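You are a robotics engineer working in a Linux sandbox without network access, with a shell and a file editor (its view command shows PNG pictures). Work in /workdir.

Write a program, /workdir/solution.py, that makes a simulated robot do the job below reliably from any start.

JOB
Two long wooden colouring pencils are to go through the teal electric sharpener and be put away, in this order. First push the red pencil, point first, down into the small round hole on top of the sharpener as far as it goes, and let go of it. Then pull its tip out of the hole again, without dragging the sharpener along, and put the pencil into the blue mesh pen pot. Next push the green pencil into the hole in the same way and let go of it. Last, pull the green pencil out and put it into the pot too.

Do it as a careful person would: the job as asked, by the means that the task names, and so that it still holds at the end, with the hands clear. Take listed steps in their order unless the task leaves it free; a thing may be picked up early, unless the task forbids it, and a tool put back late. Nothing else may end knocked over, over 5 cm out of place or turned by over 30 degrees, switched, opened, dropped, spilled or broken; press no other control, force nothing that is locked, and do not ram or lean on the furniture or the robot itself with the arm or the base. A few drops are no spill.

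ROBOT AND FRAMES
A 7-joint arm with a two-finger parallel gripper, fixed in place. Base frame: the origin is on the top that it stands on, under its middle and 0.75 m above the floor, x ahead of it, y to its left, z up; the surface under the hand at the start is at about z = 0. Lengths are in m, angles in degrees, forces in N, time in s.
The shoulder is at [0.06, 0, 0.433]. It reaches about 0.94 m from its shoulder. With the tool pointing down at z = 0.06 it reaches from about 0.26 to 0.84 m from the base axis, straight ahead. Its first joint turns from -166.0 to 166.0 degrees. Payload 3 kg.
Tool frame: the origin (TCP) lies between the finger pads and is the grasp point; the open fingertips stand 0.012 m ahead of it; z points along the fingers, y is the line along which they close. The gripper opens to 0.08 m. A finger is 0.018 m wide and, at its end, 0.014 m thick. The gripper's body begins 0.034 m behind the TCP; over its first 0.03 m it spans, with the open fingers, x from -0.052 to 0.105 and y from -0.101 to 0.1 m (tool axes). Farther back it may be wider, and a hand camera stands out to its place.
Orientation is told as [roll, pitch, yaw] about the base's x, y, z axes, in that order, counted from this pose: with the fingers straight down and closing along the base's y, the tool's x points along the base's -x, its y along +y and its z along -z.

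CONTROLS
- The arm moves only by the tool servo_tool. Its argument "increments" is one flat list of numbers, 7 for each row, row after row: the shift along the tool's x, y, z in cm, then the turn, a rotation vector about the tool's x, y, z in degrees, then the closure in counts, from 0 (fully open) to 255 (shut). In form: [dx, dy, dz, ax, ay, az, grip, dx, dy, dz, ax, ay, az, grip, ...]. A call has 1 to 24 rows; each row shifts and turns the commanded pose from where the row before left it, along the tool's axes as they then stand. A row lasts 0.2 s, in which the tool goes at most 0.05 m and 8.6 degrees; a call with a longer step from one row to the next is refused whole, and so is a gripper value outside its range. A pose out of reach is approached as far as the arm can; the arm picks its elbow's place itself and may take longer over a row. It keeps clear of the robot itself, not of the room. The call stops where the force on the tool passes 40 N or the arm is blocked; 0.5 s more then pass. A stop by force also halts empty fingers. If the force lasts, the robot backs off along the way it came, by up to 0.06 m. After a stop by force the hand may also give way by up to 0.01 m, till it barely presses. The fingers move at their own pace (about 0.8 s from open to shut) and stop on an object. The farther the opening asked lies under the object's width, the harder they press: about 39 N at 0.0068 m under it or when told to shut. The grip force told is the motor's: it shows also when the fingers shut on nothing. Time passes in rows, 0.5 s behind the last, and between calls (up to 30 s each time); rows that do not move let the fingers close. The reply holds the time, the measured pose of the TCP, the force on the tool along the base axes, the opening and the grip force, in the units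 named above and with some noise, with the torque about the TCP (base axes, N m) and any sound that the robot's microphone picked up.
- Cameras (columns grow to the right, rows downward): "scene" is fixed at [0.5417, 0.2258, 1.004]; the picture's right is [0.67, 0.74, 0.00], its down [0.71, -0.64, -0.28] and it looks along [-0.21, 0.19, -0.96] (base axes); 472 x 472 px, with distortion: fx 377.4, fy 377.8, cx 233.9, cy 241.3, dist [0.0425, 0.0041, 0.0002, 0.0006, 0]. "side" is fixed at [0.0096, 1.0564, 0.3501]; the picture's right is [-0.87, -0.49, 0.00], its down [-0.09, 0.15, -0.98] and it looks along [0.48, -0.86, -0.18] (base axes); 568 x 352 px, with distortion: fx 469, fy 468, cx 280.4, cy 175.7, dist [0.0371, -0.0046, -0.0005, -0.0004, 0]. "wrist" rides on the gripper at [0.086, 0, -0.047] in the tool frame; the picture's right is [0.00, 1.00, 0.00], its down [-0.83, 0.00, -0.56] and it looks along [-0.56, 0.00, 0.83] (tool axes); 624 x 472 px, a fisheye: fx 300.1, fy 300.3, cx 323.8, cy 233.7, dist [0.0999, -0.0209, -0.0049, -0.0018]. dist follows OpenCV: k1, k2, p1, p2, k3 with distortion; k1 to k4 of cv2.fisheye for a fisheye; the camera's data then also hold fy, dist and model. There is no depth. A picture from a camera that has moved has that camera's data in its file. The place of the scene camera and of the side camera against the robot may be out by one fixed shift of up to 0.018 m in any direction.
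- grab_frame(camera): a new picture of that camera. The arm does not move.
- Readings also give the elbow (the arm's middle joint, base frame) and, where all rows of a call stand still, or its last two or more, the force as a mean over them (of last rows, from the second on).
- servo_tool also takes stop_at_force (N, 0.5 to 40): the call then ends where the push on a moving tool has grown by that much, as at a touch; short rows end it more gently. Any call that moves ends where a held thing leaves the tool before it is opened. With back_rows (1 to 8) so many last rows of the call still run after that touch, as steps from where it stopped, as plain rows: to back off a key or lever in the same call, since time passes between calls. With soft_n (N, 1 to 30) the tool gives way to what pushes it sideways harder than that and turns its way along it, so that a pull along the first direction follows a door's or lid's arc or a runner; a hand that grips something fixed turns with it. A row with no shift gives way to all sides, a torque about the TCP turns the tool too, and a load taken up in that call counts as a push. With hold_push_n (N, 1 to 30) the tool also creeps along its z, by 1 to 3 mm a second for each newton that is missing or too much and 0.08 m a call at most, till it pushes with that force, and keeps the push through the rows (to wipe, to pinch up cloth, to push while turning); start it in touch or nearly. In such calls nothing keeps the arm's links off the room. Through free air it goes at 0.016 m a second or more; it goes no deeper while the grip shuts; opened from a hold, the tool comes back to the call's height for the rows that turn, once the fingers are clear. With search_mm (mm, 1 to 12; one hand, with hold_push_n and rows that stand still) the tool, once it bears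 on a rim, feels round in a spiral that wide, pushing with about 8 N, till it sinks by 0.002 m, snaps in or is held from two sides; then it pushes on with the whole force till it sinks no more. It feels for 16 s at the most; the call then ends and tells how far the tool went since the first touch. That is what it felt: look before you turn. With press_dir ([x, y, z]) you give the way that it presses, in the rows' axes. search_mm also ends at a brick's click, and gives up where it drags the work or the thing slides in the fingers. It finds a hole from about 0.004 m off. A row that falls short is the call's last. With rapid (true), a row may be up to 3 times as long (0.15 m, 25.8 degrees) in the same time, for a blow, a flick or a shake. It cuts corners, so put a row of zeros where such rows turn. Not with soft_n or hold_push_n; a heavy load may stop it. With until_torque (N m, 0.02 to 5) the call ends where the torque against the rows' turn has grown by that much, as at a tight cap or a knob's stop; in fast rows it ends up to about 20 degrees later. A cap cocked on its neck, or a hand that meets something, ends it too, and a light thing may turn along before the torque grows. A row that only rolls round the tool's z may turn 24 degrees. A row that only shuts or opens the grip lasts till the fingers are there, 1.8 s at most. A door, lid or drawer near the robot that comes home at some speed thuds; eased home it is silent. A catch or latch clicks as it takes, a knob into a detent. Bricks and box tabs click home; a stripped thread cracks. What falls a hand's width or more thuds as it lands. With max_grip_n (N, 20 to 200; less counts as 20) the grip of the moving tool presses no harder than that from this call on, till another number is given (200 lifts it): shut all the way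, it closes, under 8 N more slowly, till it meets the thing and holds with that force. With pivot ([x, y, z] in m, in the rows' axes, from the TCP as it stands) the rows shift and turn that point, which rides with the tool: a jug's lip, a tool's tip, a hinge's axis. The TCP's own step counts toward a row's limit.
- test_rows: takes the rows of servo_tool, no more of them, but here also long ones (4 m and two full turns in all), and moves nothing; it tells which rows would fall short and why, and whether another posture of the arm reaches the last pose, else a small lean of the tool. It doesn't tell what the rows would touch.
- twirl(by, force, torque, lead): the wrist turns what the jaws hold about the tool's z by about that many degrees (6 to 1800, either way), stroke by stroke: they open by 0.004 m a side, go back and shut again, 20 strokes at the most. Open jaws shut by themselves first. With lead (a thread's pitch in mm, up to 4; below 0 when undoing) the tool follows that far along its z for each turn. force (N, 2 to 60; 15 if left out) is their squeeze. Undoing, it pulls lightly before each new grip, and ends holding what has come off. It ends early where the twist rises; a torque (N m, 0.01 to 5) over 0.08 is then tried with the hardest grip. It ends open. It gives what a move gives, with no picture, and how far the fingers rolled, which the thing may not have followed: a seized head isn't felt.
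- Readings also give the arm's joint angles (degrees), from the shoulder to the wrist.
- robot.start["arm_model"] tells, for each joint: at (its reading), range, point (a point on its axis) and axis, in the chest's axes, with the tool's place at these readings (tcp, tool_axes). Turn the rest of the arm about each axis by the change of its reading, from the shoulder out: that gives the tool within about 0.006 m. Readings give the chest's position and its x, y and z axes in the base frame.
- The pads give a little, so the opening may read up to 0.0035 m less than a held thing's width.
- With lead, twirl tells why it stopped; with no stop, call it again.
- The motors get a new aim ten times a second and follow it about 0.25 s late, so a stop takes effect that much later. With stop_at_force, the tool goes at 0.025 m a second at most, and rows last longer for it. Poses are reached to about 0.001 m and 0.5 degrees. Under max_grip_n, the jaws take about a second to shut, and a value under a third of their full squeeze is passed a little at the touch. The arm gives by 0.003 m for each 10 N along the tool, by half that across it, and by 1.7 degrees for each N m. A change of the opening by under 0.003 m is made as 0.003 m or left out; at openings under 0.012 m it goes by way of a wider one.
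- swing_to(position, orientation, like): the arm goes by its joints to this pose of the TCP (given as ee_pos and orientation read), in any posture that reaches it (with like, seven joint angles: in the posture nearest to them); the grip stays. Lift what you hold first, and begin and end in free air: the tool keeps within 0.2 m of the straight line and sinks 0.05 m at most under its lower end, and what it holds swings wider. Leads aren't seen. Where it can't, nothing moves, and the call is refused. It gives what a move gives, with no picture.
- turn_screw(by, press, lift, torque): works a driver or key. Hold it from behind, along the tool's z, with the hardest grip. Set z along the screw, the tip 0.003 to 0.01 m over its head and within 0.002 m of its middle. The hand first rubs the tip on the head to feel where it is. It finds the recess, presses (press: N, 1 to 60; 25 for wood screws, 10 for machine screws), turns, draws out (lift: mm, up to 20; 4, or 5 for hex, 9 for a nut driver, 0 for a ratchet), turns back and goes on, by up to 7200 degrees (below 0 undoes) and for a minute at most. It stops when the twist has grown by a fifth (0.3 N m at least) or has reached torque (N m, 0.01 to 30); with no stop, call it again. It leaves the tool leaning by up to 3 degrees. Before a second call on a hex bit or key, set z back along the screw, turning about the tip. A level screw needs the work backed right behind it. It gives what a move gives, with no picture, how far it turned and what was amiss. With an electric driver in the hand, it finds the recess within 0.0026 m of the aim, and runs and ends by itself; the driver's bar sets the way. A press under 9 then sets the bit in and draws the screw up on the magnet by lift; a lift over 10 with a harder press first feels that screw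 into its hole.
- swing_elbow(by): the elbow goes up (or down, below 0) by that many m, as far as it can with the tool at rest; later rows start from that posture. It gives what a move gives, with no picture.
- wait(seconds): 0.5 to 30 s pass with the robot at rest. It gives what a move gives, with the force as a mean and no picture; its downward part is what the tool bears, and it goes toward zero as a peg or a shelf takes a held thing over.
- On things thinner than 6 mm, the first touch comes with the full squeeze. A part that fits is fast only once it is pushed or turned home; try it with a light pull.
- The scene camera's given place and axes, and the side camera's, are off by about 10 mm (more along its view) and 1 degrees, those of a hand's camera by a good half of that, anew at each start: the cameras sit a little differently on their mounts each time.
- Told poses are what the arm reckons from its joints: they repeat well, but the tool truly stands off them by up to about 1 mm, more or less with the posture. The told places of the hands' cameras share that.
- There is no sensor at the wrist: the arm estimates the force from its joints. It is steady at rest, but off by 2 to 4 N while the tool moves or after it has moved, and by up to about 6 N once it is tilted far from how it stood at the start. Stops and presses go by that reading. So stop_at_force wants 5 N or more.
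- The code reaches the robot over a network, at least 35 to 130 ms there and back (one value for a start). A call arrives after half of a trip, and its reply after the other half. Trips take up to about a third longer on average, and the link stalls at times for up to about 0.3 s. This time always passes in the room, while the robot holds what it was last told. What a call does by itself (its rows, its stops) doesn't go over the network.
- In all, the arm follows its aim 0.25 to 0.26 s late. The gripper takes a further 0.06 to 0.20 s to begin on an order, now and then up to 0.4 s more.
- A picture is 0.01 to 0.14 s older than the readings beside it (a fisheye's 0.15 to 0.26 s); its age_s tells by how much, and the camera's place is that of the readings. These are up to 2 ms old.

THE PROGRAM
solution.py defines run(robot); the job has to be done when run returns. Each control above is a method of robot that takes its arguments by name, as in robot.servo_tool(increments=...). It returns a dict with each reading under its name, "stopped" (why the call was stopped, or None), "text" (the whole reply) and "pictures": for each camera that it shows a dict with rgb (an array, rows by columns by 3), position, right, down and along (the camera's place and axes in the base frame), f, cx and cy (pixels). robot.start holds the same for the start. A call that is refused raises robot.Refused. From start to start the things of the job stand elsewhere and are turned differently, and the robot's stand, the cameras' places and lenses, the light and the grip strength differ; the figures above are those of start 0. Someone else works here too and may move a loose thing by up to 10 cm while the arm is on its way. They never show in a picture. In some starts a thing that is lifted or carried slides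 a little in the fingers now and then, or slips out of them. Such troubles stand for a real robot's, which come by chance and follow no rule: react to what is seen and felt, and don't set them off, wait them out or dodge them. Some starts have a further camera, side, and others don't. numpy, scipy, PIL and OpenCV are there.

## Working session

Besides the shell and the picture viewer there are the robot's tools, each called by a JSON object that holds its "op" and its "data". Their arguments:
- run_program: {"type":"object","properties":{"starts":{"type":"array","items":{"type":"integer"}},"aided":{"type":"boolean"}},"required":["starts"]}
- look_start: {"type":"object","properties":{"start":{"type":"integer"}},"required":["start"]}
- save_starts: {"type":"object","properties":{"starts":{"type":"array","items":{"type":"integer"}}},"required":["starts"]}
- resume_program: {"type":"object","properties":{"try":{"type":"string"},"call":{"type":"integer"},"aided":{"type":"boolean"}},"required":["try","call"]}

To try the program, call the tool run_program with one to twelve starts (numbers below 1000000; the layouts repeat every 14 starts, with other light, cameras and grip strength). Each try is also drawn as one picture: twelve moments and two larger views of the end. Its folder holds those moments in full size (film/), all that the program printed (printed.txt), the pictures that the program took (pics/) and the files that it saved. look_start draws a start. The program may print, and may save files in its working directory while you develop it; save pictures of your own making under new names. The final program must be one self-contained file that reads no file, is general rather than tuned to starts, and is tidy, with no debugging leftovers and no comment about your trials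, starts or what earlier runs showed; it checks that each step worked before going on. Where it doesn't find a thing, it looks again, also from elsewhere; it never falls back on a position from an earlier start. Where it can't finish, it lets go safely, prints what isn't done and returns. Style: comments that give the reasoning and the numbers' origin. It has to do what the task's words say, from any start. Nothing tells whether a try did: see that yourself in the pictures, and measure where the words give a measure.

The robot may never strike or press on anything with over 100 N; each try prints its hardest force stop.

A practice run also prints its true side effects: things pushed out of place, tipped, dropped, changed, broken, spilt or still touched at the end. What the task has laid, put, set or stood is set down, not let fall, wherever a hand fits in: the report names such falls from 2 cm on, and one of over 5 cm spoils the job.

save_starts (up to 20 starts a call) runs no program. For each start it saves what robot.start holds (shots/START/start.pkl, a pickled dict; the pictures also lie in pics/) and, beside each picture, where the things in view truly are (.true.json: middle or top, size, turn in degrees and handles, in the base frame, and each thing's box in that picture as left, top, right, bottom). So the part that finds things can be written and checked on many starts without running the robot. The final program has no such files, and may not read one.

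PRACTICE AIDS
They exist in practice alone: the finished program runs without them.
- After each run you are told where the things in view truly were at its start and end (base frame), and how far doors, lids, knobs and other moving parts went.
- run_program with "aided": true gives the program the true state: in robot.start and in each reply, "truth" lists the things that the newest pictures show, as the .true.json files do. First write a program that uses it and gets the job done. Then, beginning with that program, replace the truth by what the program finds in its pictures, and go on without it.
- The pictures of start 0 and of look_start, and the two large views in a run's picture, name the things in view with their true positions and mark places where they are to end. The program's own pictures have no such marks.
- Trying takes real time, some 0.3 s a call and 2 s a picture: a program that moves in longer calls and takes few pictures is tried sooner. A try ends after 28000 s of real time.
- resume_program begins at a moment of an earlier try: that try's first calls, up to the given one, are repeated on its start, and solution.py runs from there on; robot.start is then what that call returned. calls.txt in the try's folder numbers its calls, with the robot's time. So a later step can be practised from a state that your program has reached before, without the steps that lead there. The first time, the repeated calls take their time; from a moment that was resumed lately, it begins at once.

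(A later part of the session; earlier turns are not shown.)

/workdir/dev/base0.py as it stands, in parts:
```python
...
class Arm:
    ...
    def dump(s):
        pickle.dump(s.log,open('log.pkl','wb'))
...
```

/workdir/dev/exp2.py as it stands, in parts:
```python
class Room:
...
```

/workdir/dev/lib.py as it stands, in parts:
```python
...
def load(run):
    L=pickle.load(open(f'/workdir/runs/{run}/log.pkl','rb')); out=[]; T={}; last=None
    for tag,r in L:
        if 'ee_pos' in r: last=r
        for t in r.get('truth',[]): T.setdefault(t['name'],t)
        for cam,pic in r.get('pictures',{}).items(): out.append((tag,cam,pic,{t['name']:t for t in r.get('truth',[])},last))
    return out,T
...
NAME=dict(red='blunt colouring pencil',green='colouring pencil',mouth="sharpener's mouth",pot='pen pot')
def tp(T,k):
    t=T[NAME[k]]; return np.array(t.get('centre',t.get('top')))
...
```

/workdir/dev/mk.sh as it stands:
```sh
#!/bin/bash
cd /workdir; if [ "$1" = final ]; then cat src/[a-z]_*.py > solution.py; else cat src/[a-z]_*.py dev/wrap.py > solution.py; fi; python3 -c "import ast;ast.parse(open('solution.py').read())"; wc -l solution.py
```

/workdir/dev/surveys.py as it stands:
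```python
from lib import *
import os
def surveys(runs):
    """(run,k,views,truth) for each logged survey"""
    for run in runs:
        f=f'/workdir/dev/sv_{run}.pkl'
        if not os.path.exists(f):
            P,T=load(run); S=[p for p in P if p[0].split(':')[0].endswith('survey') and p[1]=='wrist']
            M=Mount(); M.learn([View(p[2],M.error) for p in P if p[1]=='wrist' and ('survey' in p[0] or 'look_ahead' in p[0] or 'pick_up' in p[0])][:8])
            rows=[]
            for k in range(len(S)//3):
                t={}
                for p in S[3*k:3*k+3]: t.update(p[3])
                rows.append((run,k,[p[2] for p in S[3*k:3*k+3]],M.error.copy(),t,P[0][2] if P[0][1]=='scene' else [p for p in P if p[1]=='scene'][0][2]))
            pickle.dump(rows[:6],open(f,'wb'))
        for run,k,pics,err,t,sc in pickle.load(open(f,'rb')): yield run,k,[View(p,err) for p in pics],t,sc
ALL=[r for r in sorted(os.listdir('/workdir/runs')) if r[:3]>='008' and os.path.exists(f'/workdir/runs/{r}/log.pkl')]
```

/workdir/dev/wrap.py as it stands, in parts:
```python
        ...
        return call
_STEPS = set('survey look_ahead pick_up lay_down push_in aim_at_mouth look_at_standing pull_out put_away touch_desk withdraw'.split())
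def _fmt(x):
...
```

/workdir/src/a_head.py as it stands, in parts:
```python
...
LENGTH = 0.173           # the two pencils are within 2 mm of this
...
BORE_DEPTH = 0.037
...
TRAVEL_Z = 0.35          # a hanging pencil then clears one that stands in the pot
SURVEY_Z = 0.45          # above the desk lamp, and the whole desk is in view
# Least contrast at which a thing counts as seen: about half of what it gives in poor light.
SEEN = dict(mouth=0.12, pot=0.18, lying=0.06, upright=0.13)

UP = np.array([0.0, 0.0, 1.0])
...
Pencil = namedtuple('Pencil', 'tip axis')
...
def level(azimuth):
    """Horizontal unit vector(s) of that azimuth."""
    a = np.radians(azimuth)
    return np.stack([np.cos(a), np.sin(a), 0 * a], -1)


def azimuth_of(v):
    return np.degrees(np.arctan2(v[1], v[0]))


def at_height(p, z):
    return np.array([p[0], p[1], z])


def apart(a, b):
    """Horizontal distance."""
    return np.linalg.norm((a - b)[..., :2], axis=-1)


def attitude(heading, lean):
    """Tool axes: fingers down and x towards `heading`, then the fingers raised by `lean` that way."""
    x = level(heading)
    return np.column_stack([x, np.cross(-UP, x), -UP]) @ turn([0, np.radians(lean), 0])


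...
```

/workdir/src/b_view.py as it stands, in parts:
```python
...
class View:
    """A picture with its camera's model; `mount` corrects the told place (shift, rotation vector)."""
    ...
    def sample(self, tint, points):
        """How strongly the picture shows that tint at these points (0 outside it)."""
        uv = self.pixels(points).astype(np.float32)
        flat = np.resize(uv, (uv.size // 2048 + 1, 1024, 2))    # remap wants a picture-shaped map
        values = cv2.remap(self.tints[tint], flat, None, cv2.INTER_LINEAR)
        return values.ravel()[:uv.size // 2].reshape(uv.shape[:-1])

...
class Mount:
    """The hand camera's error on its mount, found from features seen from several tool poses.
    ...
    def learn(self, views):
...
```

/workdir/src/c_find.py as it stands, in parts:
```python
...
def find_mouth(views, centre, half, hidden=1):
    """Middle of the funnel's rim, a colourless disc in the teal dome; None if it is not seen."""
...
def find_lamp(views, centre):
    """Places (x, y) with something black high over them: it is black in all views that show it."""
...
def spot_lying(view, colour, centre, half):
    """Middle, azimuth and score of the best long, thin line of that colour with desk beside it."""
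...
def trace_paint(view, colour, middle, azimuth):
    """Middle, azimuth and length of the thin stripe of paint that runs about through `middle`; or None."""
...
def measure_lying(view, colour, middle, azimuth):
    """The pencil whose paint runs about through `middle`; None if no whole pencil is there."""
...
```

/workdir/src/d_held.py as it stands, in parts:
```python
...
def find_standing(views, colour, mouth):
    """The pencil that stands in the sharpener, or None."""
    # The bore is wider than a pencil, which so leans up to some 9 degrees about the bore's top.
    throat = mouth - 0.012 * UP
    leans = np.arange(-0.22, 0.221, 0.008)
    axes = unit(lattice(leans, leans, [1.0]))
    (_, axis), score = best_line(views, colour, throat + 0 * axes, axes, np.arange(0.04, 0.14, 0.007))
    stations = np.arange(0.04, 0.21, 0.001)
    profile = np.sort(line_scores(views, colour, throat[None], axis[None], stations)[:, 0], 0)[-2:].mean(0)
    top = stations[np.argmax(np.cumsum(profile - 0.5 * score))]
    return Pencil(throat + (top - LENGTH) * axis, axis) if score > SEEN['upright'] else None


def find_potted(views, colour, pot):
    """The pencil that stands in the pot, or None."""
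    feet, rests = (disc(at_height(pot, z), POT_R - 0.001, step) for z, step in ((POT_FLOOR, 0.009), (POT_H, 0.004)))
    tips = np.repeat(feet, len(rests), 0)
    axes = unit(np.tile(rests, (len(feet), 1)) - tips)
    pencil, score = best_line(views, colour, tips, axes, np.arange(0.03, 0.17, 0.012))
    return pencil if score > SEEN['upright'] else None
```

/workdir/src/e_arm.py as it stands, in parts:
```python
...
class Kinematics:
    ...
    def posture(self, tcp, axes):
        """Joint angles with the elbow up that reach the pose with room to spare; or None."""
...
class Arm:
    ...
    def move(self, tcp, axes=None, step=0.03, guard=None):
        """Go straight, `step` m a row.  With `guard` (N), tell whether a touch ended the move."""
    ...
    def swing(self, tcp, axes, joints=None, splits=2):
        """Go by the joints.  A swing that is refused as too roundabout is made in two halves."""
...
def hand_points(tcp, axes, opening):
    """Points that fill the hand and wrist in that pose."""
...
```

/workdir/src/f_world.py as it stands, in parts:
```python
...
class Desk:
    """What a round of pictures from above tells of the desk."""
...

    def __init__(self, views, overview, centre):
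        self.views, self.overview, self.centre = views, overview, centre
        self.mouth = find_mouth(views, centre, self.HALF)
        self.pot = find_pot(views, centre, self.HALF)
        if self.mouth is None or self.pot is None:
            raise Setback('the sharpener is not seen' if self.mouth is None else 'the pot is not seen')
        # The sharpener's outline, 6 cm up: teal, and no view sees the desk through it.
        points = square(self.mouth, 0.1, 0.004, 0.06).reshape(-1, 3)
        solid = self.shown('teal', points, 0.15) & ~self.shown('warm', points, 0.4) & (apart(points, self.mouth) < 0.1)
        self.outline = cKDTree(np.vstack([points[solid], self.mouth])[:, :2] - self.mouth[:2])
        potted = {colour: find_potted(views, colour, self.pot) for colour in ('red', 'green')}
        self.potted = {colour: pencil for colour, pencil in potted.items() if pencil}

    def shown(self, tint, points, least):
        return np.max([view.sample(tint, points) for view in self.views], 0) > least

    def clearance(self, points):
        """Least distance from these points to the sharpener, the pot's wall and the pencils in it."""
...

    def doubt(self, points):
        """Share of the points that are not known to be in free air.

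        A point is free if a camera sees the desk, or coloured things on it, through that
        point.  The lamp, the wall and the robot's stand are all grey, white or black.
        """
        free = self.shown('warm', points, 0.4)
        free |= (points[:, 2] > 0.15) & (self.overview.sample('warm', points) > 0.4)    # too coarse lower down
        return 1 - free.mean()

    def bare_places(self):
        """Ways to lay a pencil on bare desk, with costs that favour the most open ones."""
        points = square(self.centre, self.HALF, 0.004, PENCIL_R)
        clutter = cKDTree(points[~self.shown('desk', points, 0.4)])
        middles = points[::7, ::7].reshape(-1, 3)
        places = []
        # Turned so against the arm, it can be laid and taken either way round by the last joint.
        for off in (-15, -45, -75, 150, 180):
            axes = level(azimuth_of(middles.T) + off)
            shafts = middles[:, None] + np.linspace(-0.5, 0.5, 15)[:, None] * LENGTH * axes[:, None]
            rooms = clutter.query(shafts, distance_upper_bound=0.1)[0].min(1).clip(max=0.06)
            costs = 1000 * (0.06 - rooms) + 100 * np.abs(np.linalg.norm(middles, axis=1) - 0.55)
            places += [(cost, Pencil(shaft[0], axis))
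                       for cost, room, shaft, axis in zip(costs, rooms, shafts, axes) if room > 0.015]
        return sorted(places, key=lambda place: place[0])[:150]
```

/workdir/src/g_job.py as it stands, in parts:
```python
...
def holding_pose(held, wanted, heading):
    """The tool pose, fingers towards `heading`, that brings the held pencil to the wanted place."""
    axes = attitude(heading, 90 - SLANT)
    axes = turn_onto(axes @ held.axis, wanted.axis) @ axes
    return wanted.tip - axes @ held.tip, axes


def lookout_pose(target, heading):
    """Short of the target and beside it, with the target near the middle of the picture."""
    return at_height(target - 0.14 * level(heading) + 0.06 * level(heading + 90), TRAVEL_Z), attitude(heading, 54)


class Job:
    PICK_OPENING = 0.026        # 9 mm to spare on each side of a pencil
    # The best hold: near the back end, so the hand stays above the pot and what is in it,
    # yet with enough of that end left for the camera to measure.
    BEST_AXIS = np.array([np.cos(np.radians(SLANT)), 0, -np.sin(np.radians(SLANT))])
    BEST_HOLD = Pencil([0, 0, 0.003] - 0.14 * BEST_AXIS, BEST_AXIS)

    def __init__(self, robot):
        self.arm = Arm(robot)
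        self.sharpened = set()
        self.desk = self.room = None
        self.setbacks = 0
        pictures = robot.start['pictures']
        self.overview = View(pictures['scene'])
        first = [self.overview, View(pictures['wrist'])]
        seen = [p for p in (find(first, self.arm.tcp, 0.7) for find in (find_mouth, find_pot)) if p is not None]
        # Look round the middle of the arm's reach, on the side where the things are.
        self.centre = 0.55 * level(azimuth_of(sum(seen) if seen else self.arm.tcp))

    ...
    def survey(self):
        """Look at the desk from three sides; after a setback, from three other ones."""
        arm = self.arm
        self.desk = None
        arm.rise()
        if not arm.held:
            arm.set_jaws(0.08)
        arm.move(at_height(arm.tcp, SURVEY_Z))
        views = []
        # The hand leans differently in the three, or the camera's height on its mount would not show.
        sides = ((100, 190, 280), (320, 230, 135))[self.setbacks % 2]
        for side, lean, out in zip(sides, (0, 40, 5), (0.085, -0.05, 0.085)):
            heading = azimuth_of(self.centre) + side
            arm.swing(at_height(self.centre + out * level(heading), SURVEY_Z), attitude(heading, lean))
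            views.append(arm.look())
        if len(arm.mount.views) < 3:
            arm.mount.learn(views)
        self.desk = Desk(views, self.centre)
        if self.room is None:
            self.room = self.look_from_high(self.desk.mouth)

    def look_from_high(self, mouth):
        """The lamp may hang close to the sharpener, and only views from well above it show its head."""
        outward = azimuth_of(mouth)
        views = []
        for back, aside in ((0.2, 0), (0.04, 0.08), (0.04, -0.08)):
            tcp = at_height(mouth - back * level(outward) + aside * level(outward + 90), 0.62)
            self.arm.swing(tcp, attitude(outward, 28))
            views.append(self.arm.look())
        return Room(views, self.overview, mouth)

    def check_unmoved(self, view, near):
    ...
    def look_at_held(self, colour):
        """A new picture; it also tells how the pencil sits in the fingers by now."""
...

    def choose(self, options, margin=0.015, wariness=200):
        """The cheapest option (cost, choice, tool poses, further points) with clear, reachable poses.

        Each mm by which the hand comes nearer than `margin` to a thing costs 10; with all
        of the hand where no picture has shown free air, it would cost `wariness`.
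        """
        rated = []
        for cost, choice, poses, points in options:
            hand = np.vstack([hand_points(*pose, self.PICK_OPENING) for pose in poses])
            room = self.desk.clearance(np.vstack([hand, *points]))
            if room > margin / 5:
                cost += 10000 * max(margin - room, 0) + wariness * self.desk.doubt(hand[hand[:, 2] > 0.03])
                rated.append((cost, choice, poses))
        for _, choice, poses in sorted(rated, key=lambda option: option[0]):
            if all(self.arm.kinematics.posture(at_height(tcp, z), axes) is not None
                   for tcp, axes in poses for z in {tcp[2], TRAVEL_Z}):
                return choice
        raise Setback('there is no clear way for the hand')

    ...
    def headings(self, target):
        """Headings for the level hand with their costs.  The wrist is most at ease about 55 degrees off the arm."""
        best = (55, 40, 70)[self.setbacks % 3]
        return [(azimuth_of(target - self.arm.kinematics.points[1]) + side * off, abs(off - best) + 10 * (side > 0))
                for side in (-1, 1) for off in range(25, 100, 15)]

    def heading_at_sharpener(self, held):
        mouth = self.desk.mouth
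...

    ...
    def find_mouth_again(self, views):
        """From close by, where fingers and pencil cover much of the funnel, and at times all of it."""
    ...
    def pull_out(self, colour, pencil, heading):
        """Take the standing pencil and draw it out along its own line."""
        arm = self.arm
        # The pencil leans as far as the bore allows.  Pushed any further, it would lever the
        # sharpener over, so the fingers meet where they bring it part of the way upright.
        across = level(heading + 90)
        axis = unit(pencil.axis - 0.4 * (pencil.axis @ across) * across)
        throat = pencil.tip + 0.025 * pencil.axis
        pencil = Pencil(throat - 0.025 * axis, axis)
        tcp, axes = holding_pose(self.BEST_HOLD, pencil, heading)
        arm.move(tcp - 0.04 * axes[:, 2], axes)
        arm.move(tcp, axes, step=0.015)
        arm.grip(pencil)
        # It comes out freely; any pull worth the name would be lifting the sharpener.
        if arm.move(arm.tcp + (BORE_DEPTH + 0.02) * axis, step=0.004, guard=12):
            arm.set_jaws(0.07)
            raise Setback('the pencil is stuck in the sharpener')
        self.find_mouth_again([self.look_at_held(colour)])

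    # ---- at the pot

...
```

{"op": "run_program", "data": {"starts": [8,1,6,22,36,13]}}

```text
start 8: the program ran to its end; ended at 27 s after 21 calls; force stops 0; side effects: none; picture: runs/014_start8/film.png
truly, at the start (base frame, m): blunt colouring pencil middle [0.604, 0.4, 0.004], turned -135.0 degrees; sharpener's mouth top [0.77, 0.094, 0.08], turned -67.0 degrees; pen pot middle [0.495, 0.562, 0.049], turned -140.0 degrees; colouring pencil middle [0.292, 0.345, 0.004], turned -135.0 degrees; felt pen middle [0.333, 0.171, 0.006], turned -48.0 degrees; wine felt pen middle [0.341, 0.16, 0.006], turned 42.0 degrees; felt pen middle [0.352, 0.151, 0.006], turned -48.0 degrees; felt pen middle [0.362, 0.142, 0.006], turned -48.0 degrees; felt pen cap middle [0.29, 0.133, 0.006], turned -48.0 degrees; wine felt pen cap middle [0.299, 0.122, 0.006], turned 42.0 degrees; felt pen middle [0.372, 0.13, 0.006], turned -48.0 degrees; felt pen cap middle [0.309, 0.113, 0.006], turned -48.0 degrees; lime felt pen middle [0.381, 0.12, 0.006], turned -49.0 degrees; felt pen cap middle [0.319, 0.104, 0.006], turned -48.0 degrees; felt pen cap middle [0.427, 0.142, 0.006], turned -49.0 degrees; felt pen cap middle [0.329, 0.092, 0.006], turned -48.0 degrees
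truly, at the end (base frame, m): blunt colouring pencil middle [0.604, 0.4, 0.004], turned -135.0 degrees; sharpener's mouth top [0.77, 0.094, 0.08], turned -67.0 degrees; pen pot middle [0.495, 0.562, 0.049], turned -140.0 degrees; colouring pencil middle [0.292, 0.345, 0.004], turned -135.0 degrees; left lamp head middle [0.694, -0.045, 0.332], turned to 0.0 degrees (shut 0.0, open -35.0)
truly, parts that move: left lamp head turns from 0 (shut) to -35 (open) degrees: 0 at the start, 0 to 0 on the way, 0 at the end
 calls 21

start 1: the program ran to its end; ended at 26 s after 20 calls; force stops 0; side effects: none; picture: runs/014_start1/film.png
truly, at the start (base frame, m): blunt colouring pencil middle [0.604, 0.329, 0.004], turned -135.0 degrees; sharpener's mouth top [0.495, 0.14, 0.08], turned -87.0 degrees; pen pot middle [0.518, 0.547, 0.049], turned 9.0 degrees; colouring pencil middle [0.292, 0.274, 0.004], turned -135.0 degrees; left lamp head middle [0.694, -0.116, 0.332], turned to 0.0 degrees (shut 0.0, open -35.0); electric pencil sharpener middle [0.513, 0.141, 0.059], turned -87.0 degrees; shavings tray middle [0.482, 0.139, 0.027], turned -87.0 degrees; felt pen cap middle [0.428, 0.071, 0.006], turned -49.0 degrees; magenta felt pen cap middle [0.487, 0.012, 0.006], turned -50.0 degrees; sky felt pen middle [0.411, 0.021, 0.006], turned -49.0 degrees; forest felt pen middle [0.4, 0.029, 0.006], turned -49.0 degrees; lime felt pen middle [0.381, 0.049, 0.006], turned -49.0 degrees; navy felt pen middle [0.42, 0.011, 0.006], turned 41.0 degrees; felt pen middle [0.372, 0.059, 0.006], turned -48.0 degrees; felt pen middle [0.432, 0.0, 0.006], turned -49.0 degrees; felt pen middle [0.362, 0.071, 0.006], turned -48.0 degrees
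truly, at the end (base frame, m): blunt colouring pencil middle [0.604, 0.329, 0.004], turned -135.0 degrees; sharpener's mouth top [0.495, 0.14, 0.08], turned -87.0 degrees; pen pot middle [0.518, 0.547, 0.049], turned 9.0 degrees; colouring pencil middle [0.292, 0.274, 0.004], turned -135.0 degrees; left lamp head middle [0.694, -0.116, 0.332], turned to 0.0 degrees (shut 0.0, open -35.0)
truly, parts that move: left lamp head turns from 0 (shut) to -35 (open) degrees: 0 at the start, 0 to 0 on the way, 0 at the end
 calls 20

start 6: the program ran to its end; ended at 26 s after 20 calls; force stops 0; side effects: none; picture: runs/014_start6/film.png
truly, at the start (base frame, m): blunt colouring pencil middle [0.604, 0.329, 0.004], turned -135.0 degrees; sharpener's mouth top [0.596, 0.172, 0.08], turned 134.0 degrees; pen pot middle [0.601, 0.57, 0.049], turned 6.0 degrees; colouring pencil middle [0.292, 0.274, 0.004], turned -135.0 degrees; felt pen middle [0.333, 0.101, 0.006], turned -48.0 degrees; wine felt pen middle [0.341, 0.09, 0.006], turned 42.0 degrees; electric pencil sharpener middle [0.583, 0.16, 0.059], turned 134.0 degrees; felt pen middle [0.352, 0.081, 0.006], turned -48.0 degrees; felt pen middle [0.362, 0.071, 0.006], turned -48.0 degrees; felt pen middle [0.372, 0.059, 0.006], turned -48.0 degrees; felt pen cap middle [0.428, 0.071, 0.006], turned -49.0 degrees; lime felt pen middle [0.381, 0.049, 0.006], turned -49.0 degrees; felt pen cap middle [0.29, 0.062, 0.006], turned -48.0 degrees; wine felt pen cap middle [0.299, 0.051, 0.006], turned 42.0 degrees; felt pen cap middle [0.309, 0.042, 0.006], turned -48.0 degrees; forest felt pen middle [0.4, 0.029, 0.006], turned -49.0 degrees
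truly, at the end (base frame, m): blunt colouring pencil middle [0.604, 0.329, 0.004], turned -135.0 degrees; sharpener's mouth top [0.596, 0.172, 0.08], turned 134.0 degrees; pen pot middle [0.601, 0.57, 0.049], turned 6.0 degrees; colouring pencil middle [0.292, 0.274, 0.004], turned -135.0 degrees; left lamp head middle [0.694, -0.116, 0.332], turned to 0.0 degrees (shut 0.0, open -35.0)
truly, parts that move: left lamp head turns from 0 (shut) to -35 (open) degrees: 0 at the start, 0 to 0 on the way, 0 at the end
 calls 20

start 22: the program ran to its end; ended at 28 s after 21 calls; force stops 0; side effects: none; picture: runs/014_start22/film.png
truly, at the start (base frame, m): blunt colouring pencil middle [0.604, 0.4, 0.004], turned -135.0 degrees; sharpener's mouth top [0.77, 0.094, 0.08], turned -67.0 degrees; pen pot middle [0.495, 0.562, 0.049], turned -140.0 degrees; colouring pencil middle [0.292, 0.345, 0.004], turned -135.0 degrees; left lamp head middle [0.694, -0.045, 0.332], turned to 0.0 degrees (shut 0.0, open -35.0); felt pen middle [0.497, 0.003, 0.006], turned -51.0 degrees; felt pen middle [0.489, 0.013, 0.006], turned -50.0 degrees; felt pen middle [0.478, 0.022, 0.006], turned -50.0 degrees; felt pen cap middle [0.452, -0.034, 0.006], turned -51.0 degrees; rust felt pen middle [0.459, 0.024, 0.006], turned -50.0 degrees; rust felt pen cap middle [0.504, 0.061, 0.006], turned -50.0 degrees; felt pen cap middle [0.444, -0.023, 0.006], turned -50.0 degrees; salmon felt pen middle [0.458, 0.04, 0.006], turned -50.0 degrees; felt pen cap middle [0.433, -0.015, 0.006], turned -50.0 degrees; magenta felt pen middle [0.443, 0.045, 0.006], turned -50.0 degrees; magenta felt pen cap middle [0.487, 0.082, 0.006], turned -50.0 degrees
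truly, at the end (base frame, m): blunt colouring pencil middle [0.604, 0.4, 0.004], turned -135.0 degrees; sharpener's mouth top [0.77, 0.094, 0.08], turned -67.0 degrees; pen pot middle [0.495, 0.562, 0.049], turned -140.0 degrees; colouring pencil middle [0.292, 0.345, 0.004], turned -135.0 degrees; left lamp head middle [0.694, -0.045, 0.332], turned to 0.0 degrees (shut 0.0, open -35.0)
truly, parts that move: left lamp head turns from 0 (shut) to -35 (open) degrees: 0 at the start, 0 to 0 on the way, 0 at the end
 calls 21

start 36: the program ran to its end; ended at 26 s after 20 calls; force stops 0; side effects: none; picture: runs/014_start36/film.png
truly, at the start (base frame, m): blunt colouring pencil middle [0.604, 0.4, 0.004], turned -135.0 degrees; sharpener's mouth top [0.77, 0.094, 0.08], turned -67.0 degrees; pen pot middle [0.495, 0.562, 0.049], turned -140.0 degrees; colouring pencil middle [0.292, 0.345, 0.004], turned -135.0 degrees; felt pen middle [0.333, 0.171, 0.006], turned -48.0 degrees; wine felt pen middle [0.341, 0.16, 0.006], turned 42.0 degrees; felt pen middle [0.352, 0.151, 0.006], turned -48.0 degrees; felt pen middle [0.362, 0.142, 0.006], turned -48.0 degrees; felt pen middle [0.372, 0.13, 0.006], turned -48.0 degrees; felt pen cap middle [0.29, 0.133, 0.006], turned -48.0 degrees; wine felt pen cap middle [0.299, 0.122, 0.006], turned 42.0 degrees; lime felt pen middle [0.381, 0.12, 0.006], turned -49.0 degrees; felt pen cap middle [0.309, 0.113, 0.006], turned -48.0 degrees; felt pen cap middle [0.319, 0.104, 0.006], turned -48.0 degrees; felt pen cap middle [0.427, 0.142, 0.006], turned -49.0 degrees; felt pen cap middle [0.329, 0.092, 0.006], turned -48.0 degrees
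truly, at the end (base frame, m): blunt colouring pencil middle [0.604, 0.4, 0.004], turned -135.0 degrees; sharpener's mouth top [0.77, 0.094, 0.08], turned -67.0 degrees; pen pot middle [0.495, 0.562, 0.049], turned -140.0 degrees; colouring pencil middle [0.292, 0.345, 0.004], turned -135.0 degrees; left lamp head middle [0.694, -0.045, 0.332], turned to 0.0 degrees (shut 0.0, open -35.0)
truly, parts that move: left lamp head turns from 0 (shut) to -35 (open) degrees: 0 at the start, 0 to 0 on the way, 0 at the end
 calls 20

start 13: the program ran to its end; ended at 26 s after 20 calls; force stops 0; side effects: none; picture: runs/014_start13/film.png
truly, at the start (base frame, m): blunt colouring pencil middle [0.604, 0.4, 0.004], turned -135.0 degrees; sharpener's mouth top [0.561, 0.254, 0.08], turned -1.0 degrees; pen pot middle [0.492, 0.6, 0.049], turned -59.0 degrees; colouring pencil middle [0.292, 0.345, 0.004], turned -135.0 degrees
truly, at the end (base frame, m): blunt colouring pencil middle [0.604, 0.4, 0.004], turned -135.0 degrees; sharpener's mouth top [0.561, 0.254, 0.08], turned -1.0 degrees; pen pot middle [0.492, 0.6, 0.049], turned -59.0 degrees; colouring pencil middle [0.292, 0.345, 0.004], turned -135.0 degrees; left lamp head middle [0.694, -0.045, 0.332], turned to 0.0 degrees (shut 0.0, open -35.0)
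truly, parts that move: left lamp head turns from 0 (shut) to -35 (open) degrees: 0 at the start, 0 to 0 on the way, 0 at the end
 calls 20
```

```bash
cd /workdir/dev && cat > t5.py <<'E'
from lib import *
import sys
rows=[]
for run in sys.argv[1:]:
    P,T=load(run); W=[p[2] for p in P if p[1]=='wrist'][1:7]
    M=Mount(); V=[View(p,M.error) for p in W]; M.learn(V[:3])
    mouth=find_mouth(V[:3],np.array([.5,.3,0]),.45); L=find_lamp(V[3:],mouth)
    print(run,len(L),L.min(0),L.max(0))
    im=np.full((283,283,3),255,np.uint8); px=lambda p:(int(283-(p[1]+.35)*314),int(283-(p[0]-.15)*314))
    for p in L: cv2.circle(im,px(p),1,(0,0,0),-1)
    cv2.circle(im,px(mouth),5,(160,160,0),-1); cv2.putText(im,run,(3,15),0,.5,(0,0,255))
    rows.append(np.hstack([cv2.resize(w['rgb'][...,::-1],None,fx=.6,fy=.6,interpolation=cv2.INTER_AREA) for w in W[3:]]+[im]))
cv2.imwrite('s.png',np.vstack(rows[:4]))
E
python3 t5.py 014_start8 014_start36 014_start6 014_start13 014_start1 014_start22
```

```text
014_start8 1168 [ 0.663  -0.1872] [1.043  0.1728]
014_start36 1118 [ 0.6708 -0.185 ] [1.0208 0.165 ]
014_start6 563 [ 0.6665 -0.2775] [ 0.8165 -0.0075]
014_start13 487 [ 0.657 -0.184] [0.997 0.186]
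014_start1 436 [ 0.636 -0.292] [ 0.776 -0.002]
014_start22 1108 [ 0.6633 -0.1762] [1.0433 0.1738]
```

View /workdir/dev/s.png

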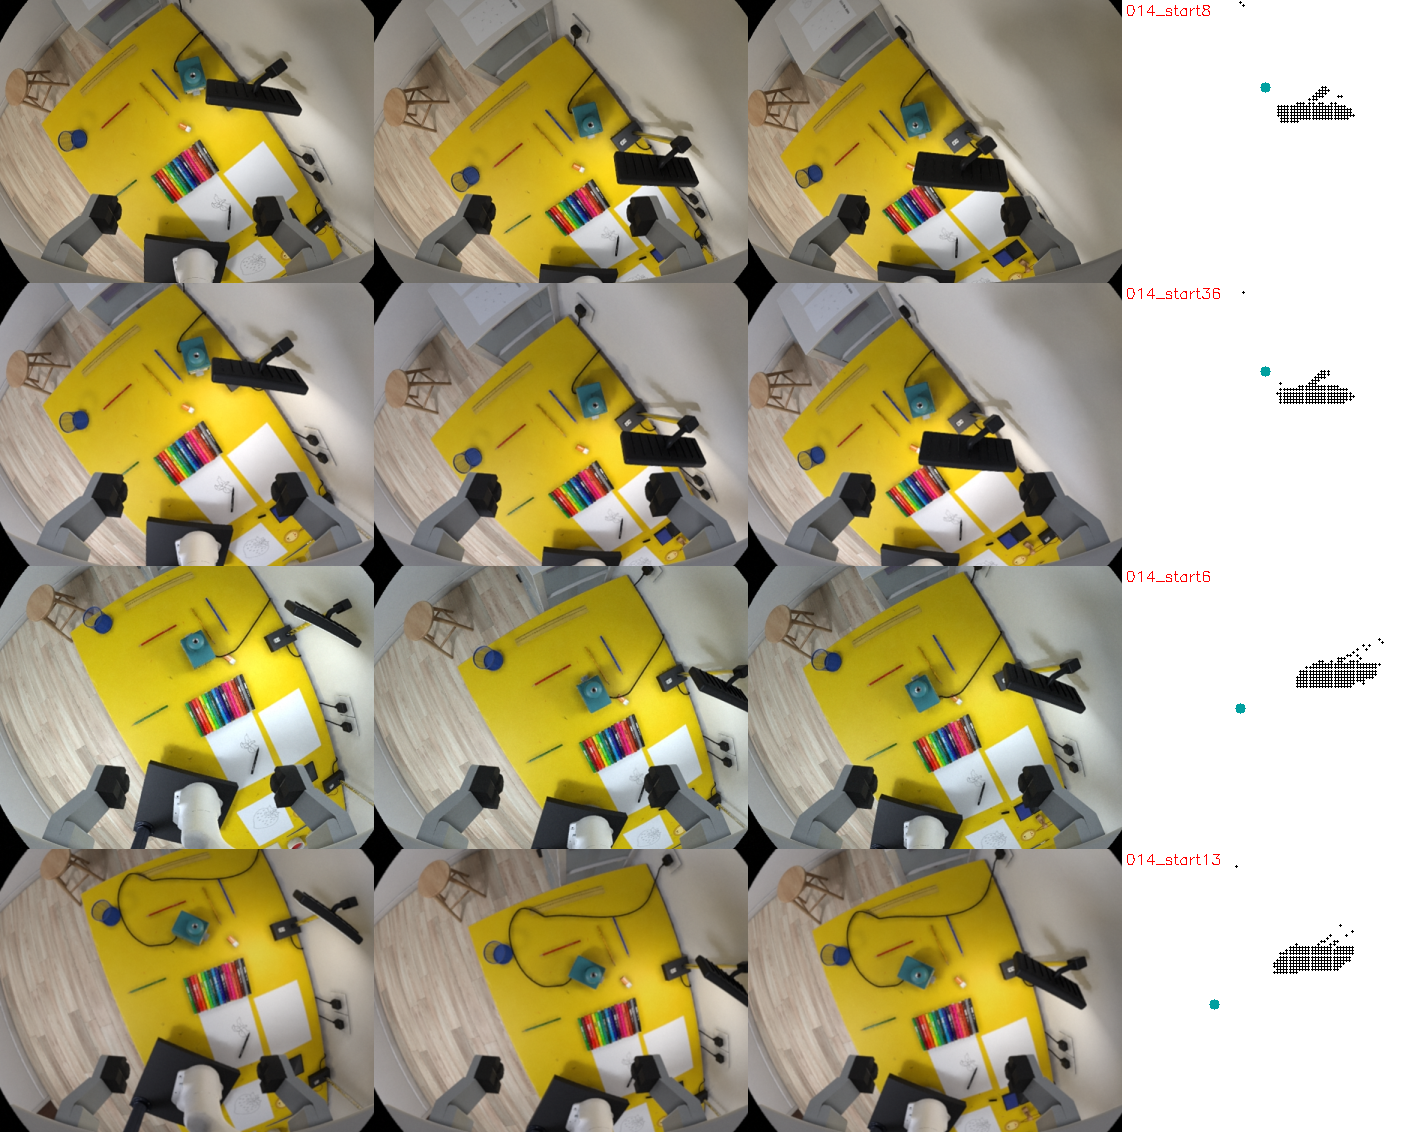

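```bash
cd /workdir && python3 - <<'E'
p='src/f_world.py'; s=open(p).read()
s=s.replace('''    def __init__(self, views, overview, centre):
        self.views, self.overview, self.centre = views, overview, centre
''','''    def __init__(self, views, centre):
        self.views, self.centre = views, centre
''')
old=s[s.index('    def doubt('):s.index('    def bare_places')]
new='''    def doubt(self, points, overviews):
        """Share of the points that are not known to be in free air.

        A point is free if a camera sees the desk, or coloured things on it, through that
        point.  The lamp, the wall and the robot's stand are all grey, white or black.
        """
        free = self.shown('warm', points, 0.4)
        for view in overviews:      # these are too coarse lower down, and may be out of date there
            free |= (points[:, 2] > 0.15) & (view.sample('warm', points) > 0.4)
        return 1 - free.mean()

'''
s=s.replace(old,new); open(p,'w').write(s)

p='src/g_job.py'; s=open(p).read()
s=s.replace('''        self.desk = self.room = None
''','''        self.desk = self.lamp = None
''')
s=s.replace('''        self.overview = View(pictures['scene'])
        first = [self.overview, View(pictures['wrist'])]
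''','''        self.overviews = [View(pictures['scene'])]
        first = [*self.overviews, View(pictures['wrist'])]
''')
s=s.replace('''        if self.room is None:
            self.room = self.look_from_high(self.desk.mouth)

    def look_from_high(self, mouth):''','''        if self.lamp is None:
            self.look_for_lamp(self.desk.mouth)

    def look_for_lamp(self, mouth):''')
s=s.replace('''        return Room(views, self.overview, mouth)
''','''        self.lamp = cKDTree(find_lamp(views, mouth))
        self.overviews += views
        self.arm.swing(at_height(self.centre, SURVEY_Z), attitude(outward, 28))
''')
old=s[s.index('    def choose('):s.index('        for _, choice, poses in sorted(rated')]
new='''    def choose(self, options, margin=0.015, wariness=200):
        """The cheapest option (cost, choice, tool poses, further points) with clear, reachable poses.

        Each mm by which the hand comes nearer than `margin` to a thing costs 10; with all
        of the hand where no picture has shown free air, it would cost `wariness`.  The hand
        comes and goes from above, so it keeps away from all that is under the lamp, too.
        """
        rated = []
        for cost, choice, poses, points in options:
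            hand = np.vstack([hand_points(*pose, self.PICK_OPENING) for pose in poses])
            room = self.desk.clearance(np.vstack([hand, *points]))
            off_lamp = self.lamp.query(hand[:, :2], distance_upper_bound=0.1)[0].min()
            if room > margin / 5 and off_lamp > 0.015:
                cost += 10000 * max(margin - room, 0) + 3000 * max(0.1 - off_lamp, 0)
                rated.append((cost + wariness * self.desk.doubt(hand[hand[:, 2] > 0.03], self.overviews), choice, poses))
'''
s=s.replace(old,new)
s=s.replace("for off in range(25, 100, 15)]","for off in range(25, 101, 15)]")
s=s.replace('''        self.find_mouth_again([self.look_at_held(colour)])
''','''        self.find_mouth_again([self.look_at_held(colour)])
        arm.move(*lookout_pose(self.desk.mouth, heading))       # back the way it came, before any swing
''')
open(p,'w').write(s)
p='src/a_head.py'; s=open(p).read()
s=s.replace("lying=0.06, upright=0.13)","lying=0.06, standing=0.13, potted=0.075)"); open(p,'w').write(s)
p='src/d_held.py'; s=open(p).read()
s=s.replace("axis) if score > SEEN['upright']","axis) if score > SEEN['standing']").replace("pencil if score > SEEN['upright']","pencil if score > SEEN['potted']"); open(p,'w').write(s)
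E
cd dev; cat > t6.py <<'E'
from lib import *
import sys
print(cKDTree(np.zeros((0,2))).query(np.ones((3,2)),distance_upper_bound=.1))
for run in sys.argv[1:]:
    L=pickle.load(open(f'/workdir/runs/{run}/log.pkl','rb'))
    class R: start=L[0][1]
    job=Job(R); P,T=load(run); W=[p[2] for p in P if p[1]=='wrist'][1:7]; M=job.arm.mount
    V=[View(p,M.error) for p in W]; M.learn(V[:3]); job.desk=Desk(V[:3],job.centre); m=job.desk.mouth
    job.lamp=cKDTree(find_lamp(V[3:],m)); job.overviews+=V[3:]
    print(run,job.heading_at_sharpener(job.BEST_HOLD))
    for h,c in job.headings(m):
        poses=[lookout_pose(m,h),*(holding_pose(job.BEST_HOLD,Pencil(m+z*UP,UP),h) for z in (.06,-BORE_DEPTH))]
        hand=np.vstack([hand_points(*p,.026) for p in poses])
        J=[job.arm.kinematics.posture(*p) for p in poses]
        print('  %6.0f cost %d lamp %.3f doubt %.2f'%(h,c,job.lamp.query(hand[:,:2])[0].min(),job.desk.doubt(hand,job.overviews)),[j is not None for j in J],None if J[2] is None else J[2].round(0))
E
python3 t6.py 014_start8 014_start6
```

```text
(array([inf, inf, inf]), array([0, 0, 0]))
014_start8 -62.591666054633464
     -18 cost 30 lamp 0.000 doubt 0.02 [True, True, True] [  19.   39.   -7.  108. -139.   49.  -18.]
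     -33 cost 15 lamp 0.001 doubt 0.02 [True, True, True] [  21.   42.   -5.  104. -118.   56.  -28.]
     -48 cost 0 lamp 0.005 doubt 0.01 [True, True, True] [  22.   46.   -3.   97. -100.   66.  -37.]
     -63 cost 15 lamp 0.024 doubt 0.02 [True, True, True] [ 23.  53.  -1.  86. -85.  77. -43.]
     -78 cost 30 lamp 0.041 doubt 0.08 [False, True, True] [ 24.  62.  -1.  68. -73.  90. -48.]
     -93 cost 45 lamp 0.043 doubt 0.16 [False, True, True] [ 25.  84.  -4.  29. -64. 108. -60.]
      32 cost 40 lamp 0.000 doubt 0.13 [True, True, True] [ -4.  40.   7. 108. 139.  49.  18.]
      47 cost 25 lamp 0.000 doubt 0.20 [True, True, True] [ -6.  42.   5. 104. 118.  56.  28.]
      62 cost 10 lamp 0.000 doubt 0.29 [True, True, True] [ -7.  46.   3.  97. 100.  66.  37.]
      77 cost 25 lamp 0.000 doubt 0.45 [True, True, True] [-9. 53.  1. 86. 85. 77. 43.]
      92 cost 40 lamp 0.000 doubt 0.53 [True, True, True] [-10.  62.   1.  68.  73.  90.  48.]
     107 cost 55 lamp 0.000 doubt 0.56 [True, True, True] [-11.  84.   4.  29.  64. 108.  61.]
014_start6 -37.16500066678901
      -7 cost 30 lamp 0.140 doubt 0.03 [True, True, True] [  35.   23.   -7.  139. -141.   62.   -9.]
     -22 cost 15 lamp 0.165 doubt 0.01 [True, True, True] [  36.   26.   -4.  135. -120.   66.  -16.]
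     -37 cost 0 lamp 0.170 doubt 0.00 [True, True, True] [  37.   29.   -2.  128. -101.   72.  -22.]
     -52 cost 15 lamp 0.176 doubt 0.00 [True, True, True] [ 37.  34.  -0. 120. -85.  79. -27.]
     -67 cost 30 lamp 0.182 doubt 0.00 [True, True, True] [ 37.  40.   1. 109. -71.  88. -30.]
     -82 cost 45 lamp 0.178 doubt 0.00 [True, True, True] [ 37.  46.   0.  97. -59.  98. -32.]
      43 cost 40 lamp 0.079 doubt 0.08 [True, True, True] [  1.  23.   7. 139. 141.  62.   9.]
      58 cost 25 lamp 0.054 doubt 0.09 [True, True, True] [ -1.  26.   4. 135. 120.  66.  16.]
      73 cost 10 lamp 0.039 doubt 0.08 [True, True, True] [ -2.  29.   2. 128. 101.  72.  22.]
      88 cost 25 lamp 0.027 doubt 0.11 [True, True, True] [ -2.  34.  -0. 120.  85.  79.  27.]
     103 cost 40 lamp 0.000 doubt 0.09 [True, True, True] [ -2.  40.  -1. 109.  71.  88.  30.]
     118 cost 55 lamp 0.000 doubt 0.09 [True, True, True] [-1. 46. -0. 97. 59. 98. 32.]
```

```bash
cd /workdir && python3 - <<'E'
p='src/g_job.py'; s=open(p).read()
old=s[s.index('def lookout_pose'):s.index('class Job')]
new='''def lookout_pose(target, heading):
    """Short of the target and a little to the robot's side of it, with the target near the middle of the picture."""
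    across = level(heading + 90)
    inward = across if across @ target < 0 else -across
    return at_height(target - 0.14 * level(heading) + 0.06 * inward, TRAVEL_Z), attitude(heading, 54)


'''
s=s.replace(old,new); open(p,'w').write(s)
p='dev/wrap.py'; s=open(p).read()
s=s.replace("'survey look_ahead","'survey look_for_lamp look_ahead"); open(p,'w').write(s)
E
cd dev; python3 t6.py 014_start8 | head -8; cd ..; dev/mk.sh; grep -v "^    > \(share\|mount\)" runs/012_start9/out.txt | cut -c1-160 | grep -B8 -A3 "no longer"
```

```text
(array([inf, inf, inf]), array([0, 0, 0]))
014_start8 -77.59166605463346
     -18 cost 30 lamp 0.000 doubt 0.03 [True, True, True] [  19.   39.   -7.  108. -139.   49.  -18.]
     -33 cost 15 lamp 0.001 doubt 0.02 [True, True, True] [  21.   42.   -5.  104. -118.   56.  -28.]
     -48 cost 0 lamp 0.005 doubt 0.01 [True, True, True] [  22.   46.   -3.   97. -100.   66.  -37.]
     -63 cost 15 lamp 0.024 doubt 0.01 [True, True, True] [ 23.  53.  -1.  86. -85.  77. -43.]
     -78 cost 30 lamp 0.041 doubt 0.01 [True, True, True] [ 24.  62.  -1.  68. -73.  90. -48.]
     -93 cost 45 lamp 0.043 doubt 0.02 [True, True, True] [ 25.  84.  -4.  29. -64. 108. -60.]
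1206 solution.py
    > find_potted ['green'] None 0.2s
    > find_standing ['green'] None 0.0s
    > measure_lying ['green'] P(334.7 233.1 3.7 | -0.708 0.707 0.000) 0.0s
    > find_lying ['green'] P(334.7 233.1 3.7 | -0.708 0.707 0.000) 2.6s
    > choose  (0.085,-1) 0.1s
  125 pick_up:swing_to 215.8 [0.2415, 0.3257, 0.35] [0.1, 33.9, 135.1] F [0.5, -0.4, 0.7] w 0.0801  
  126 pick_up:servo_tool 217.4 [0.2422, 0.3263, 0.2296] [0.0, 34.0, 135.1] F [1.3, -2.4, 0.4] w 0.0801  
    > measure_lying ['green'] P(196.0 371.6 3.7 | 0.704 -0.710 -0.000) 0.0s
green pencil: the pencil is no longer where it was
  129 survey:servo_tool 220.3 [0.2413, 0.326, 0.3501] [0.0, 33.9, 135.2] F [1.5, -1.9, 0.1] w 0.0801  
  130 survey:servo_tool 221.5 [0.2416, 0.3262, 0.3499] [0.0, 34.0, 135.2] F [1.4, -2.2, 0.2] w 0.0801  
  131 survey:servo_tool 222.9 [0.2417, 0.3256, 0.4501] [0.0, 33.9, 135.2] F [1.9, -1.0, 1.7] w 0.0801  
```

```bash
cd /workdir/dev && cat > t7.py <<'E'
from surveys import *
import os
f='/workdir/dev/spots.pkl'; C=pickle.load(open(f,'rb')) if os.path.exists(f) else {}
for run,k,V,t,sc in surveys([r for r in ALL if r<'013']):
    for c in ('red','green'):
        if NAME[c] not in t or tp(t,c)[2]>.01 or t[NAME[c]]['tilt']!=90: continue
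        if (run,k,c) not in C: C[run,k,c]=[spot_lying(v,c,np.array([.46,.3,0]),.45) for v in V]
        out=[]
        for v,(m,a,s) in zip(V,C[run,k,c]):
            p=measure_lying(v,c,m,a) if s>SEEN['lying'] else None
            st=trace_paint(v,c,m,a) if p else None
            out.append('%.2f %s'%(s,'---' if p is None else '%4.0f az%5.0f L%.0f'%(1000*apart(p.tip+LENGTH/2*p.axis,tp(t,c)),azimuth_of(p.axis),1000*st[2])))
        print(run,k,c,' | '.join(out))
pickle.dump(C,open(f,'wb'))
E
time python3 t7.py
```

```text
008_start0 0 red 0.30    2 az  -45 L157 | 0.31    2 az  -45 L157 | 0.31    3 az  -45 L157
008_start0 0 green 0.31    0 az  -45 L153 | 0.25    0 az  -45 L152 | 0.14    1 az  -45 L154
008_start0 1 green 0.32    0 az  -45 L153 | 0.20    0 az  -45 L153 | 0.15    0 az  -45 L154
009_start1 0 red 0.28    2 az  -46 L156 | 0.33    2 az  -45 L157 | 0.31    2 az  -45 L157
009_start1 0 green 0.34    2 az  -45 L154 | 0.24    2 az  -45 L153 | 0.18    2 az  -45 L155
009_start1 1 green 0.34    1 az  -45 L154 | 0.23    2 az  -45 L153 | 0.17    2 az  -45 L155
009_start2 0 red 0.25    0 az  -45 L157 | 0.26    1 az  -45 L156 | 0.26    2 az  -45 L157
009_start2 0 green 0.27    0 az  -45 L152 | 0.20    1 az  -45 L151 | 0.11    1 az  -45 L153
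009_start2 1 green 0.27    0 az  -45 L152 | 0.20    1 az  -45 L152 | 0.11    1 az  -45 L154
009_start2 2 green 0.27    0 az  -45 L152 | 0.19    1 az  -45 L152 | 0.11    1 az  -45 L154
009_start2 3 green 0.27    0 az  -45 L152 | 0.18    0 az  -45 L151 | 0.11    1 az  -45 L154
009_start3 0 red 0.30    2 az  -45 L157 | 0.31    2 az  -45 L157 | 0.30    3 az  -45 L157
009_start3 0 green 0.34    2 az  -45 L153 | 0.24    1 az  -45 L153 | 0.17    1 az  -45 L156
009_start3 1 red 0.30    2 az  -46 L157 | 0.28    3 az  -46 L157 | 0.26    3 az  -46 L159
009_start3 1 green 0.34    1 az  -45 L154 | 0.27    1 az  -45 L153 | 0.16    0 az  -45 L156
009_start3 2 green 0.33    1 az  -45 L153 | 0.24    2 az  -45 L153 | 0.16    1 az  -45 L155
009_start3 3 green 0.33    1 az  -45 L153 | 0.26    1 az  -45 L153 | 0.17    1 az  -45 L155
009_start3 4 green 0.33    1 az  -45 L153 | 0.26    1 az  -45 L153 | 0.16    1 az  -45 L155
009_start3 5 green 0.34    1 az  -45 L153 | 0.28    1 az  -45 L153 | 0.17    1 az  -45 L156
009_start4 0 red 0.33    2 az  -45 L157 | 0.30    2 az  -45 L157 | 0.29    2 az  -45 L158
009_start4 0 green 0.35    2 az  -45 L154 | 0.24    3 az  -45 L154 | 0.18    2 az  -45 L156
009_start4 1 red 0.32    2 az  -45 L157 | 0.32    1 az  -45 L157 | 0.20 ---
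009_start4 1 green 0.18    2 az  -45 L155 | 0.26    3 az  -45 L153 | 0.35    3 az  -45 L154
009_start4 2 red 0.31    2 az  -45 L157 | 0.29    2 az  -45 L158 | 0.28    2 az  -45 L157
009_start4 2 green 0.35    2 az  -45 L154 | 0.24    3 az  -45 L153 | 0.17    2 az  -45 L157
009_start4 3 red 0.32    2 az  -45 L158 | 0.32    1 az  -45 L157 | 0.19 ---
009_start4 3 green 0.18    2 az  -45 L155 | 0.26    3 az  -45 L154 | 0.34    2 az  -45 L154
009_start4 4 green 0.34    3 az  -45 L154 | 0.23    3 az  -45 L155 | 0.18    2 az  -45 L156
009_start4 5 green 0.12 --- | 0.26    3 az  -45 L154 | 0.30    3 az  -45 L154
009_start5 0 red 0.29    1 az  -45 L157 | 0.28    2 az  -45 L157 | 0.30    3 az  -45 L157
009_start5 0 green 0.32    0 az  -45 L153 | 0.24    0 az  -45 L152 | 0.15    0 az  -45 L154
009_start5 1 green 0.16    1 az  -45 L152 | 0.24    1 az  -45 L151 | 0.32    1 az  -45 L152
009_start5 2 green 0.31    1 az  -45 L152 | 0.23    1 az  -45 L152 | 0.16    0 az  -45 L154
009_start5 3 green 0.16    0 az  -45 L152 | 0.23    0 az  -45 L152 | 0.33    1 az  -45 L151
009_start5 4 green 0.32    1 az  -45 L152 | 0.25    1 az  -45 L152 | 0.16    1 az  -45 L155
009_start5 5 green 0.16    0 az  -45 L151 | 0.24    1 az  -45 L152 | 0.31    1 az  -45 L151
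009_start6 0 red 0.30    3 az  -45 L156 | 0.31    2 az  -45 L157 | 0.36    4 az  -45 L158
009_start6 0 green 0.35    1 az  -45 L154 | 0.25    0 az  -45 L153 | 0.21    1 az  -45 L156
009_start6 1 red 0.34    2 az  -54 L157 | 0.33    2 az  -53 L158 | 0.32    3 az  -53 L158
009_start6 1 green 0.34    1 az  -45 L154 | 0.26    0 az  -45 L154 | 0.21    1 az  -45 L156
009_start6 2 green 0.34    1 az  -45 L154 | 0.25    0 az  -45 L153 | 0.20    1 az  -45 L156
011_start4 0 red 0.29    2 az  -45 L157 | 0.29    2 az  -45 L157 | 0.31    3 az  -45 L158
011_start4 0 green 0.36    3 az  -45 L154 | 0.24    3 az  -45 L153 | 0.17    2 az  -45 L157
011_start4 1 green 0.36    3 az  -45 L155 | 0.26    3 az  -45 L153 | 0.18    3 az  -45 L155
011_start5 0 red 0.30    2 az  -45 L157 | 0.30    2 az  -45 L157 | 0.29    3 az  -45 L157
011_start5 0 green 0.32    1 az  -45 L153 | 0.23    1 az  -45 L151 | 0.15    1 az  -45 L153
011_start5 1 red 0.33    3 az   -2 L157 | 0.25    3 az   -2 L157 | 0.18    3 az   -2 L159
011_start5 1 green 0.31    1 az  -45 L152 | 0.23    1 az  -45 L152 | 0.15    1 az  -45 L154
011_start5 2 green 0.31    1 az  -45 L153 | 0.25    1 az  -45 L151 | 0.15    0 az  -45 L153
012_start2 0 red 0.24    0 az  -45 L157 | 0.28    1 az  -45 L156 | 0.27    1 az  -45 L157
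012_start2 0 green 0.26    0 az  -45 L152 | 0.19    0 az  -45 L151 | 0.11    2 az  -45 L153
012_start2 1 green 0.26    0 az  -45 L152 | 0.20    1 az  -45 L152 | 0.12    1 az  -45 L154
012_start3 0 red 0.27    2 az  -45 L157 | 0.27    2 az  -45 L158 | 0.28    2 az  -45 L158
012_start3 0 green 0.33    2 az  -45 L154 | 0.24    2 az  -45 L154 | 0.17    1 az  -45 L155
012_start3 1 red 0.25    3 az -134 L159 | 0.23    3 az -135 L159 | 0.24    3 az -135 L157
012_start3 1 green 0.34    2 az  -45 L154 | 0.22    1 az  -45 L153 | 0.16    1 az  -45 L155
012_start3 2 green 0.33    2 az  -45 L154 | 0.24    2 az  -45 L154 | 0.17    1 az  -45 L154
012_start5 0 red 0.29    2 az  -45 L157 | 0.31    2 az  -45 L157 | 0.31    3 az  -45 L157
012_start5 0 green 0.31    0 az  -45 L152 | 0.24    1 az  -45 L151 | 0.15    1 az  -45 L153
012_start5 1 red 0.36    2 az   -2 L157 | 0.29    2 az   -2 L157 | 0.23    2 az   -2 L157
012_start5 1 green 0.31    0 az  -45 L153 | 0.22    1 az  -45 L152 | 0.15    1 az  -45 L153
012_start5 2 green 0.28    0 az  -45 L152 | 0.22    0 az  -45 L152 | 0.14    0 az  -45 L153
012_start7 0 red 0.29    2 az  -45 L157 | 0.32    2 az  -45 L157 | 0.33    2 az  -45 L157
012_start7 0 green 0.35    1 az  -45 L153 | 0.26    1 az  -45 L153 | 0.20    1 az  -45 L157
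012_start7 1 red 0.32    2 az    2 L157 | 0.25    3 az    1 L157 | 0.21    2 az    2 L155
012_start7 1 green 0.34    1 az  -45 L154 | 0.25    1 az  -45 L153 | 0.20    1 az  -45 L156
012_start7 2 green 0.34    1 az  -45 L153 | 0.26    1 az  -45 L154 | 0.20    1 az  -45 L156
012_start8 0 red 0.33    1 az  -45 L157 | 0.31    2 az  -45 L157 | 0.31    2 az  -45 L157
012_start8 0 green 0.31   25 az  135 L143 | 0.20    1 az  -45 L154 | 0.15    1 az  -45 L154
012_start8 1 green 0.32   25 az  135 L143 | 0.20    1 az  -45 L154 | 0.15    2 az  -45 L154
012_start8 2 green 0.15    1 az  -45 L155 | 0.21    1 az  -45 L154 | 0.33    2 az  -45 L153
012_start9 0 red 0.29    1 az  -45 L156 | 0.24    1 az  -45 L157 | 0.26    2 az  -45 L157
012_start9 0 green 0.27   23 az  135 L143 | 0.14    2 az  -45 L152 | 0.09    3 az  -45 L151
012_start9 1 red 0.29    3 az -134 L157 | 0.26    3 az -134 L157 | 0.18    5 az -134 L156
012_start9 1 green 0.26   23 az  135 L144 | 0.14    3 az  -45 L152 | 0.09    2 az  -45 L153
012_start9 2 green 0.26   23 az  135 L145 | 0.14    2 az  -45 L152 | 0.09    3 az  -45 L151
012_start9 3 green 0.08  185 az   42 L147 | 0.15    2 az  -45 L151 | 0.24 ---
real	1m51.968s
user	2m35.301s
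sys	0m7.962s
```

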